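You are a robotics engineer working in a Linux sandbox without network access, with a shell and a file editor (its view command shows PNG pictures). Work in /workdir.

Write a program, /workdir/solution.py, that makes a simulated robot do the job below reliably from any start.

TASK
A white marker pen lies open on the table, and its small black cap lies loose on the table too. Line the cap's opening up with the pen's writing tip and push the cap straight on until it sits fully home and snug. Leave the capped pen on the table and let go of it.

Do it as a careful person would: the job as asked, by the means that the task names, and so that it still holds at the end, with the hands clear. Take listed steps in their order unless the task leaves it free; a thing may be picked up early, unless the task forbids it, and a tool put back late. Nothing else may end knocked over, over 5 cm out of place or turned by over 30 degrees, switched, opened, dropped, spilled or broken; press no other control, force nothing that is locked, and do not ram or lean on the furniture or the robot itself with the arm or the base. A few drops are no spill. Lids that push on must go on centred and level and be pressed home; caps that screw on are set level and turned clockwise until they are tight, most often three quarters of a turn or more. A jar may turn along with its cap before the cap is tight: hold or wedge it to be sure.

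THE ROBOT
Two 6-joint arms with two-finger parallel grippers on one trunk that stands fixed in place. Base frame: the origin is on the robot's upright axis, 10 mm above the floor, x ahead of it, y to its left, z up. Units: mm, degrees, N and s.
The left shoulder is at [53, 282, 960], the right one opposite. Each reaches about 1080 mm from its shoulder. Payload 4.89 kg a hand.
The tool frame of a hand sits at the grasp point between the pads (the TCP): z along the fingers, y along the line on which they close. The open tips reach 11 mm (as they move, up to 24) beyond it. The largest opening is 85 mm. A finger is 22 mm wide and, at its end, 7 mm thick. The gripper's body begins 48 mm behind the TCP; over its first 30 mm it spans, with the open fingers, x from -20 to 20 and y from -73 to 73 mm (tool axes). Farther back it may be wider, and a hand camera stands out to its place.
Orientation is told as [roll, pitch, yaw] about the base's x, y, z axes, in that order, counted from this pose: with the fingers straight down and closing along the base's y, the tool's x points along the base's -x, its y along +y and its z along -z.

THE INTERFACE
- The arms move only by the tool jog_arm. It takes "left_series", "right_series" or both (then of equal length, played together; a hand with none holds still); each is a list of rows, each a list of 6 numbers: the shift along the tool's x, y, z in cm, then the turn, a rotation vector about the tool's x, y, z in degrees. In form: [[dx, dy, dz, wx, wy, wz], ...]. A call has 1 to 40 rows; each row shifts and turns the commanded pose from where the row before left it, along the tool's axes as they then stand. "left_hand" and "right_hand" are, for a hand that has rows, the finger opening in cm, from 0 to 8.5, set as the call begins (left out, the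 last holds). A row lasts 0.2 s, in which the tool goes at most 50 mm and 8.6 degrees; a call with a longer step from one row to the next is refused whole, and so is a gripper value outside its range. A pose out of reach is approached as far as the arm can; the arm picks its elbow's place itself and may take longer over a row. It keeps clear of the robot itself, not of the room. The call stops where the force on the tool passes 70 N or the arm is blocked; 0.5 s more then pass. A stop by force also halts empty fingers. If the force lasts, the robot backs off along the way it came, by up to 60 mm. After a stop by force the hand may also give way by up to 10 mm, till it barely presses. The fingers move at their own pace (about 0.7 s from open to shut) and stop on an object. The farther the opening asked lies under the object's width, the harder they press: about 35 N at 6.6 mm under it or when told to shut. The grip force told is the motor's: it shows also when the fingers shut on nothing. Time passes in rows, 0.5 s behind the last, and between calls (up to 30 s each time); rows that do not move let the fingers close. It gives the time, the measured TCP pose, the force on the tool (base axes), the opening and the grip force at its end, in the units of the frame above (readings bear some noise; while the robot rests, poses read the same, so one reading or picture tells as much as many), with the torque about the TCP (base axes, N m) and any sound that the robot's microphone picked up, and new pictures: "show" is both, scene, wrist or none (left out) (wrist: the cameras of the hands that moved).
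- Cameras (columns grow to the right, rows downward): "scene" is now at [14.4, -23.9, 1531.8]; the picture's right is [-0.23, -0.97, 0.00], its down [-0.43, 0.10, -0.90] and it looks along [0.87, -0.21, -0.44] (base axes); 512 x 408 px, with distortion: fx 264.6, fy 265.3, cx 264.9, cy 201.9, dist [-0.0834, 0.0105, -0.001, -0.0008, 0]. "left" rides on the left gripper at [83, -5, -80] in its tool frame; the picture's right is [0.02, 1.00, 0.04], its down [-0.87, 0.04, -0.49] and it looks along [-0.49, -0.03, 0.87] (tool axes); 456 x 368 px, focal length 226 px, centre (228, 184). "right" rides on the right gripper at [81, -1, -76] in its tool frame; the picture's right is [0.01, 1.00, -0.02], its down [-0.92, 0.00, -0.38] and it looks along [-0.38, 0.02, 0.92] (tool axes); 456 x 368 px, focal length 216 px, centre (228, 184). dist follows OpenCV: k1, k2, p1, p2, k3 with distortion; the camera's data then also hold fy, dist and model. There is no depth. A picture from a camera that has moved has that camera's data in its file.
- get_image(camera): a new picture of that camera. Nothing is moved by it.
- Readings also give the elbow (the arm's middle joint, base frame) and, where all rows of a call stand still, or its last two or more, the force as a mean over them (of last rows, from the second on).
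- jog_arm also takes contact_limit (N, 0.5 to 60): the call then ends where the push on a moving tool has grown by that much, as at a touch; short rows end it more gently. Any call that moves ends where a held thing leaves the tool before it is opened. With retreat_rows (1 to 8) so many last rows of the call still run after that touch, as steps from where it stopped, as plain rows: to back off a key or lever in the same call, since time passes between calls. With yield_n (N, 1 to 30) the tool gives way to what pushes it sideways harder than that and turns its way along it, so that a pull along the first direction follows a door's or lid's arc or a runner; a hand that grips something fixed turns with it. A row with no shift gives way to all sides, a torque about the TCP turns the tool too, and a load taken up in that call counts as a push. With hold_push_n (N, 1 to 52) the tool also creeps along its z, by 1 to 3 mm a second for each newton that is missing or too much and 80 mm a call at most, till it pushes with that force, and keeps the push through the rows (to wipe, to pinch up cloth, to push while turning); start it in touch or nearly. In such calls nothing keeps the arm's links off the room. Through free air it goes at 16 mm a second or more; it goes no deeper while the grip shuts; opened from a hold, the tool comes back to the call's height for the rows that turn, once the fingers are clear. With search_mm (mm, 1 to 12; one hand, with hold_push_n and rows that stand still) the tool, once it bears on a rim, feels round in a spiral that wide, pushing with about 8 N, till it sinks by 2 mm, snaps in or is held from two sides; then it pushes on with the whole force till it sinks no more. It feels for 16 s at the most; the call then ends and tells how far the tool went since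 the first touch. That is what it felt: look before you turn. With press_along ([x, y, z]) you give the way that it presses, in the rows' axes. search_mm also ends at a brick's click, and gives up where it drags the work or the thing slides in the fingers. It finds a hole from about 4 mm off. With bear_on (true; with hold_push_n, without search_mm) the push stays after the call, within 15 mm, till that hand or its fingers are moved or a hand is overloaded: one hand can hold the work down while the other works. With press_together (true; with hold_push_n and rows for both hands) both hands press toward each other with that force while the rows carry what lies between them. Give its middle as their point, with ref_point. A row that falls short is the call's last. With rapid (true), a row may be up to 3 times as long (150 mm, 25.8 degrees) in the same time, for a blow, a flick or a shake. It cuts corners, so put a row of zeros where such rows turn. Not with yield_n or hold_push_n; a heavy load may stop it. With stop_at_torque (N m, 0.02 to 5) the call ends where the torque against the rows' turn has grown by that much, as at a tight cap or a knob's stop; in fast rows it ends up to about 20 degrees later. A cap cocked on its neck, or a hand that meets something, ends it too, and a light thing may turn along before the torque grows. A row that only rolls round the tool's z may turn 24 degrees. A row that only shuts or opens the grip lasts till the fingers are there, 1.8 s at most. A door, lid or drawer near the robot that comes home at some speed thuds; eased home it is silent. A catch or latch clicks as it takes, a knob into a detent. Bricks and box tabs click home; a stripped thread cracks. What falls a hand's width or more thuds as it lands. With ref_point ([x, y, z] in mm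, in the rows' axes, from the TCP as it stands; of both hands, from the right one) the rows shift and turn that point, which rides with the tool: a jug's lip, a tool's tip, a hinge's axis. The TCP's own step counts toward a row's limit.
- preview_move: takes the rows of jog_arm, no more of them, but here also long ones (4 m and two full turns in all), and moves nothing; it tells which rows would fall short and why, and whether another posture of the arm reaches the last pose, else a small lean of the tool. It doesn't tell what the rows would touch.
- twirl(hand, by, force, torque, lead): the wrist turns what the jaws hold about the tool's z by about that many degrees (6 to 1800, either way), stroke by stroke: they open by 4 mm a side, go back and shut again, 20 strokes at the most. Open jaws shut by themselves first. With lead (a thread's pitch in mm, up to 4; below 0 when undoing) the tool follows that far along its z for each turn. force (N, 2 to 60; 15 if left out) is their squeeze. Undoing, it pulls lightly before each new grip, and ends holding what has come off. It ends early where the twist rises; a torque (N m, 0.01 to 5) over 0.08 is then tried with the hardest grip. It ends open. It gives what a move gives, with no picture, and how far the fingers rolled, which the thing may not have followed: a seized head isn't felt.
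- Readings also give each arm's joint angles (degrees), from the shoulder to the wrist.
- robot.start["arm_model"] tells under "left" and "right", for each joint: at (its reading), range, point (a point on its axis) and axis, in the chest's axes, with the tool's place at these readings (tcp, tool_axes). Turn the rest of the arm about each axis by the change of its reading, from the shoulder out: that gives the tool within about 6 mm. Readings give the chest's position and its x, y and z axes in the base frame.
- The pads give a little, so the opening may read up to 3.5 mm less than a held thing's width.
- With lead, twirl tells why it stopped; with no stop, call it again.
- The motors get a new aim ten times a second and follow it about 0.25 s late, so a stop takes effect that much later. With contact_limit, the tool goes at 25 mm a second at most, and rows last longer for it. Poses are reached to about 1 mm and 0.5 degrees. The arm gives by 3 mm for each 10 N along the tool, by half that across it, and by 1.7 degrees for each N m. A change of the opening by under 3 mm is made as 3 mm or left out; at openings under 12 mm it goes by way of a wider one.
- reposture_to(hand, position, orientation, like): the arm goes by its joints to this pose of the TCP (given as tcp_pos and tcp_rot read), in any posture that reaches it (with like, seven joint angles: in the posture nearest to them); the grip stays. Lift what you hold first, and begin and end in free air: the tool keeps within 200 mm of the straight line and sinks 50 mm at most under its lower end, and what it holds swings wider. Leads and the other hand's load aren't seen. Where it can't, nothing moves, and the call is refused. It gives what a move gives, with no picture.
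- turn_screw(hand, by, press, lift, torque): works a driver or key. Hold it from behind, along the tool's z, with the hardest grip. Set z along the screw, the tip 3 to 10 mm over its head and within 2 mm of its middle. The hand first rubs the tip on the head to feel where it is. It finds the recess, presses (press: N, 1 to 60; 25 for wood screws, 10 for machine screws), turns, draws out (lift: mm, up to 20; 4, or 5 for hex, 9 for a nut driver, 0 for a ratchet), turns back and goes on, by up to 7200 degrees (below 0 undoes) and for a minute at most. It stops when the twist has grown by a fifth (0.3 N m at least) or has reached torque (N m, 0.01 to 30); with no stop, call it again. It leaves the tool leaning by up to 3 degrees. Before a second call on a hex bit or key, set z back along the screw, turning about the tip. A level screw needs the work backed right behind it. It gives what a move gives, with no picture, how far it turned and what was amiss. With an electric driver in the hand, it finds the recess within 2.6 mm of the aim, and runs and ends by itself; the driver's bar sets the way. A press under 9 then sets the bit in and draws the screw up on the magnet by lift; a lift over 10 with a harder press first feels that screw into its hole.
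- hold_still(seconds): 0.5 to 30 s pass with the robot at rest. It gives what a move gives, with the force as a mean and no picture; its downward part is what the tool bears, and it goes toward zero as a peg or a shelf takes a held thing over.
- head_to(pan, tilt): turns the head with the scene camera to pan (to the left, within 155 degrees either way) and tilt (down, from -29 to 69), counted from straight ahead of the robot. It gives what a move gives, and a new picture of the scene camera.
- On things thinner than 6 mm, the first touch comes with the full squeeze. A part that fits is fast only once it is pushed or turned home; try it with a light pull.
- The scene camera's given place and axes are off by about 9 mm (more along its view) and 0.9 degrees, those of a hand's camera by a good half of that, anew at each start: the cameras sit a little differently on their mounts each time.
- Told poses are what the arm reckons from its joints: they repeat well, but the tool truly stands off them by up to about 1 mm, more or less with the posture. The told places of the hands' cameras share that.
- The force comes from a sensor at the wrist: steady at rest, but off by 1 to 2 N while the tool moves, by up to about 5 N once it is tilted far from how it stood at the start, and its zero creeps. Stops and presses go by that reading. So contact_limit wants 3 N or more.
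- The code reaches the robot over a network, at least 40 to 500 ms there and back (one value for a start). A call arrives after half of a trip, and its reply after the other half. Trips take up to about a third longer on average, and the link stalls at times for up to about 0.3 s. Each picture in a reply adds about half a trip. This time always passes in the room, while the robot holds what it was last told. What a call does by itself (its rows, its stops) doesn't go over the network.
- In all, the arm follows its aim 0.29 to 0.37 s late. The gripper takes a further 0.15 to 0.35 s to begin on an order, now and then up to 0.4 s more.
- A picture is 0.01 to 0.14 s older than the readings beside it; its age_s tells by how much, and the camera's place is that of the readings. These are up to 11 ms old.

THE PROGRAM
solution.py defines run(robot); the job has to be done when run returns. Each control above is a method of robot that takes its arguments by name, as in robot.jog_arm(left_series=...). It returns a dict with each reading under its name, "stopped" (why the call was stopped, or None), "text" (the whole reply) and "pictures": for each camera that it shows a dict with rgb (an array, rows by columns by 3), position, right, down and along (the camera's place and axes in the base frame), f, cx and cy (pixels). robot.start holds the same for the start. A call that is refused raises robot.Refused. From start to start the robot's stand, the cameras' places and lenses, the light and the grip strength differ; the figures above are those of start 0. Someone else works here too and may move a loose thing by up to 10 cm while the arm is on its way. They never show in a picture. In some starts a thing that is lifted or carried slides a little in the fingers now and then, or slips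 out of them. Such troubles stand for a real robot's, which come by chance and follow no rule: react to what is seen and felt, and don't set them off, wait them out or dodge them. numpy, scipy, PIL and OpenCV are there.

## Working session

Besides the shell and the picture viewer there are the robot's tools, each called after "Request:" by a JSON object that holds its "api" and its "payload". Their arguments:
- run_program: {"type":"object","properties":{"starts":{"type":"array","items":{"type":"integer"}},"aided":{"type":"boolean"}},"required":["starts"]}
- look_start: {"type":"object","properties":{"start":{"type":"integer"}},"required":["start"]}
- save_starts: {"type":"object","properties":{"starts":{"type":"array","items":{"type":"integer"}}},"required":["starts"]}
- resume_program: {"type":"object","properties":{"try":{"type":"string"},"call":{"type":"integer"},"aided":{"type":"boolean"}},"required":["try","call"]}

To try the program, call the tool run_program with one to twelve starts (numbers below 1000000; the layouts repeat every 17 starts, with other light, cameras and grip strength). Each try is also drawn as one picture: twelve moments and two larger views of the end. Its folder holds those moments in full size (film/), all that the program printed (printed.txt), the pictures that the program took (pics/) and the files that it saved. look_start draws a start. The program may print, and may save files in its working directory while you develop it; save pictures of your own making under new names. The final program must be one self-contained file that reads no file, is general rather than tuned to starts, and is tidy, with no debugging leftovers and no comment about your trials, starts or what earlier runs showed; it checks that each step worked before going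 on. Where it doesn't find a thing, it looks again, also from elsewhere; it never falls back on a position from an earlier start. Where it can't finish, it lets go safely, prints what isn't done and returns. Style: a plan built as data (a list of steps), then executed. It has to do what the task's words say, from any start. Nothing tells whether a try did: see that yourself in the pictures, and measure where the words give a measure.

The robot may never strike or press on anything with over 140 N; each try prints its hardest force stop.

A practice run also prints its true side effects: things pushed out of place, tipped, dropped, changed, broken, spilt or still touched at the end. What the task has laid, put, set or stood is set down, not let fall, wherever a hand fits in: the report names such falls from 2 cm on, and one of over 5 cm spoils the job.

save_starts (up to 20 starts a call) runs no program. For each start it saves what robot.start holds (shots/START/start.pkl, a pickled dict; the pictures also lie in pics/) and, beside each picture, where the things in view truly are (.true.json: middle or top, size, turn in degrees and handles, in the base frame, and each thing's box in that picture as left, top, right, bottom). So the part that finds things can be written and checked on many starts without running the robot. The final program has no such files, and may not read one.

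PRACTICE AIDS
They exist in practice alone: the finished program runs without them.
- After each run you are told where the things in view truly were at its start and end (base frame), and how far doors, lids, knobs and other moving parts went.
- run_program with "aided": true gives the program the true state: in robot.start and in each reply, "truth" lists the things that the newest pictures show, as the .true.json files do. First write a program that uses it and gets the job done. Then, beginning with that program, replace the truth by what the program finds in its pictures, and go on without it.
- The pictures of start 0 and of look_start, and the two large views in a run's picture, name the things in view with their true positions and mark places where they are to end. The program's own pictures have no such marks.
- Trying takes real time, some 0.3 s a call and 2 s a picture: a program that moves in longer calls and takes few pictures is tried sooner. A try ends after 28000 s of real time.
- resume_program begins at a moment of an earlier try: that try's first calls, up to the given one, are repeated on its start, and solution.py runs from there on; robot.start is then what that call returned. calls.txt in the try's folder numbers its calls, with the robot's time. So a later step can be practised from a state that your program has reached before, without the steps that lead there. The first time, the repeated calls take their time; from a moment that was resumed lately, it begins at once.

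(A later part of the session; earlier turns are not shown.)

View /tmp/e2.png

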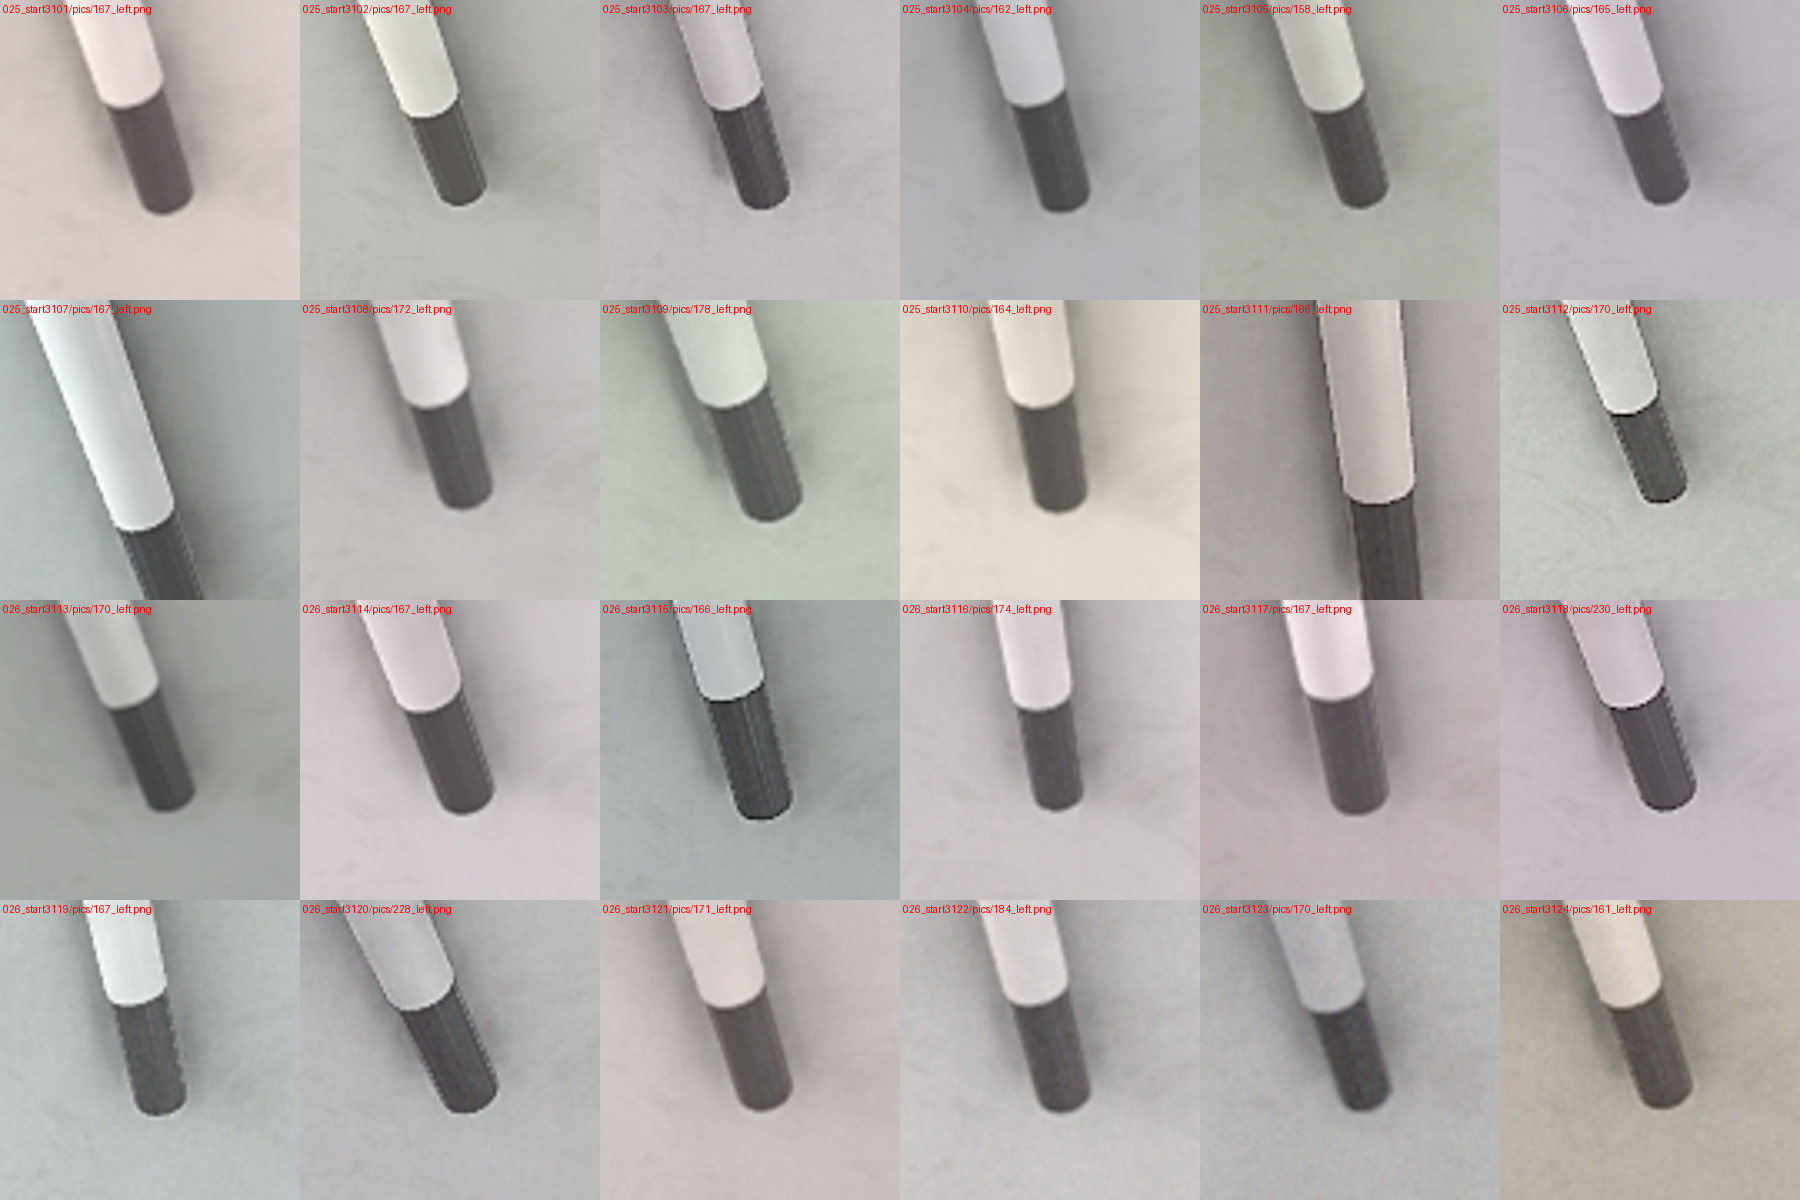

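View /workdir/runs/026_start3123/film.png

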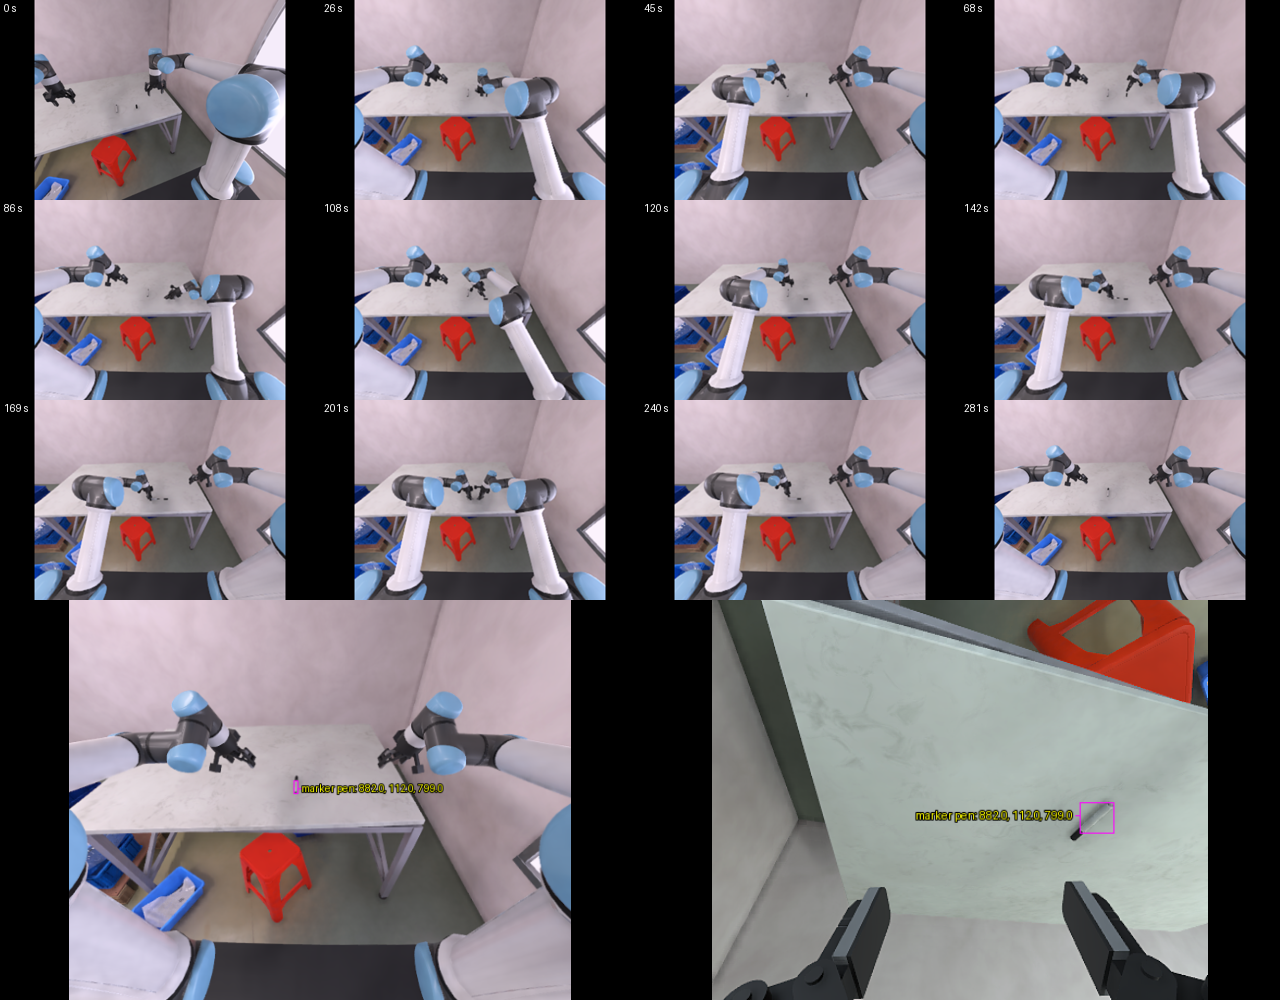

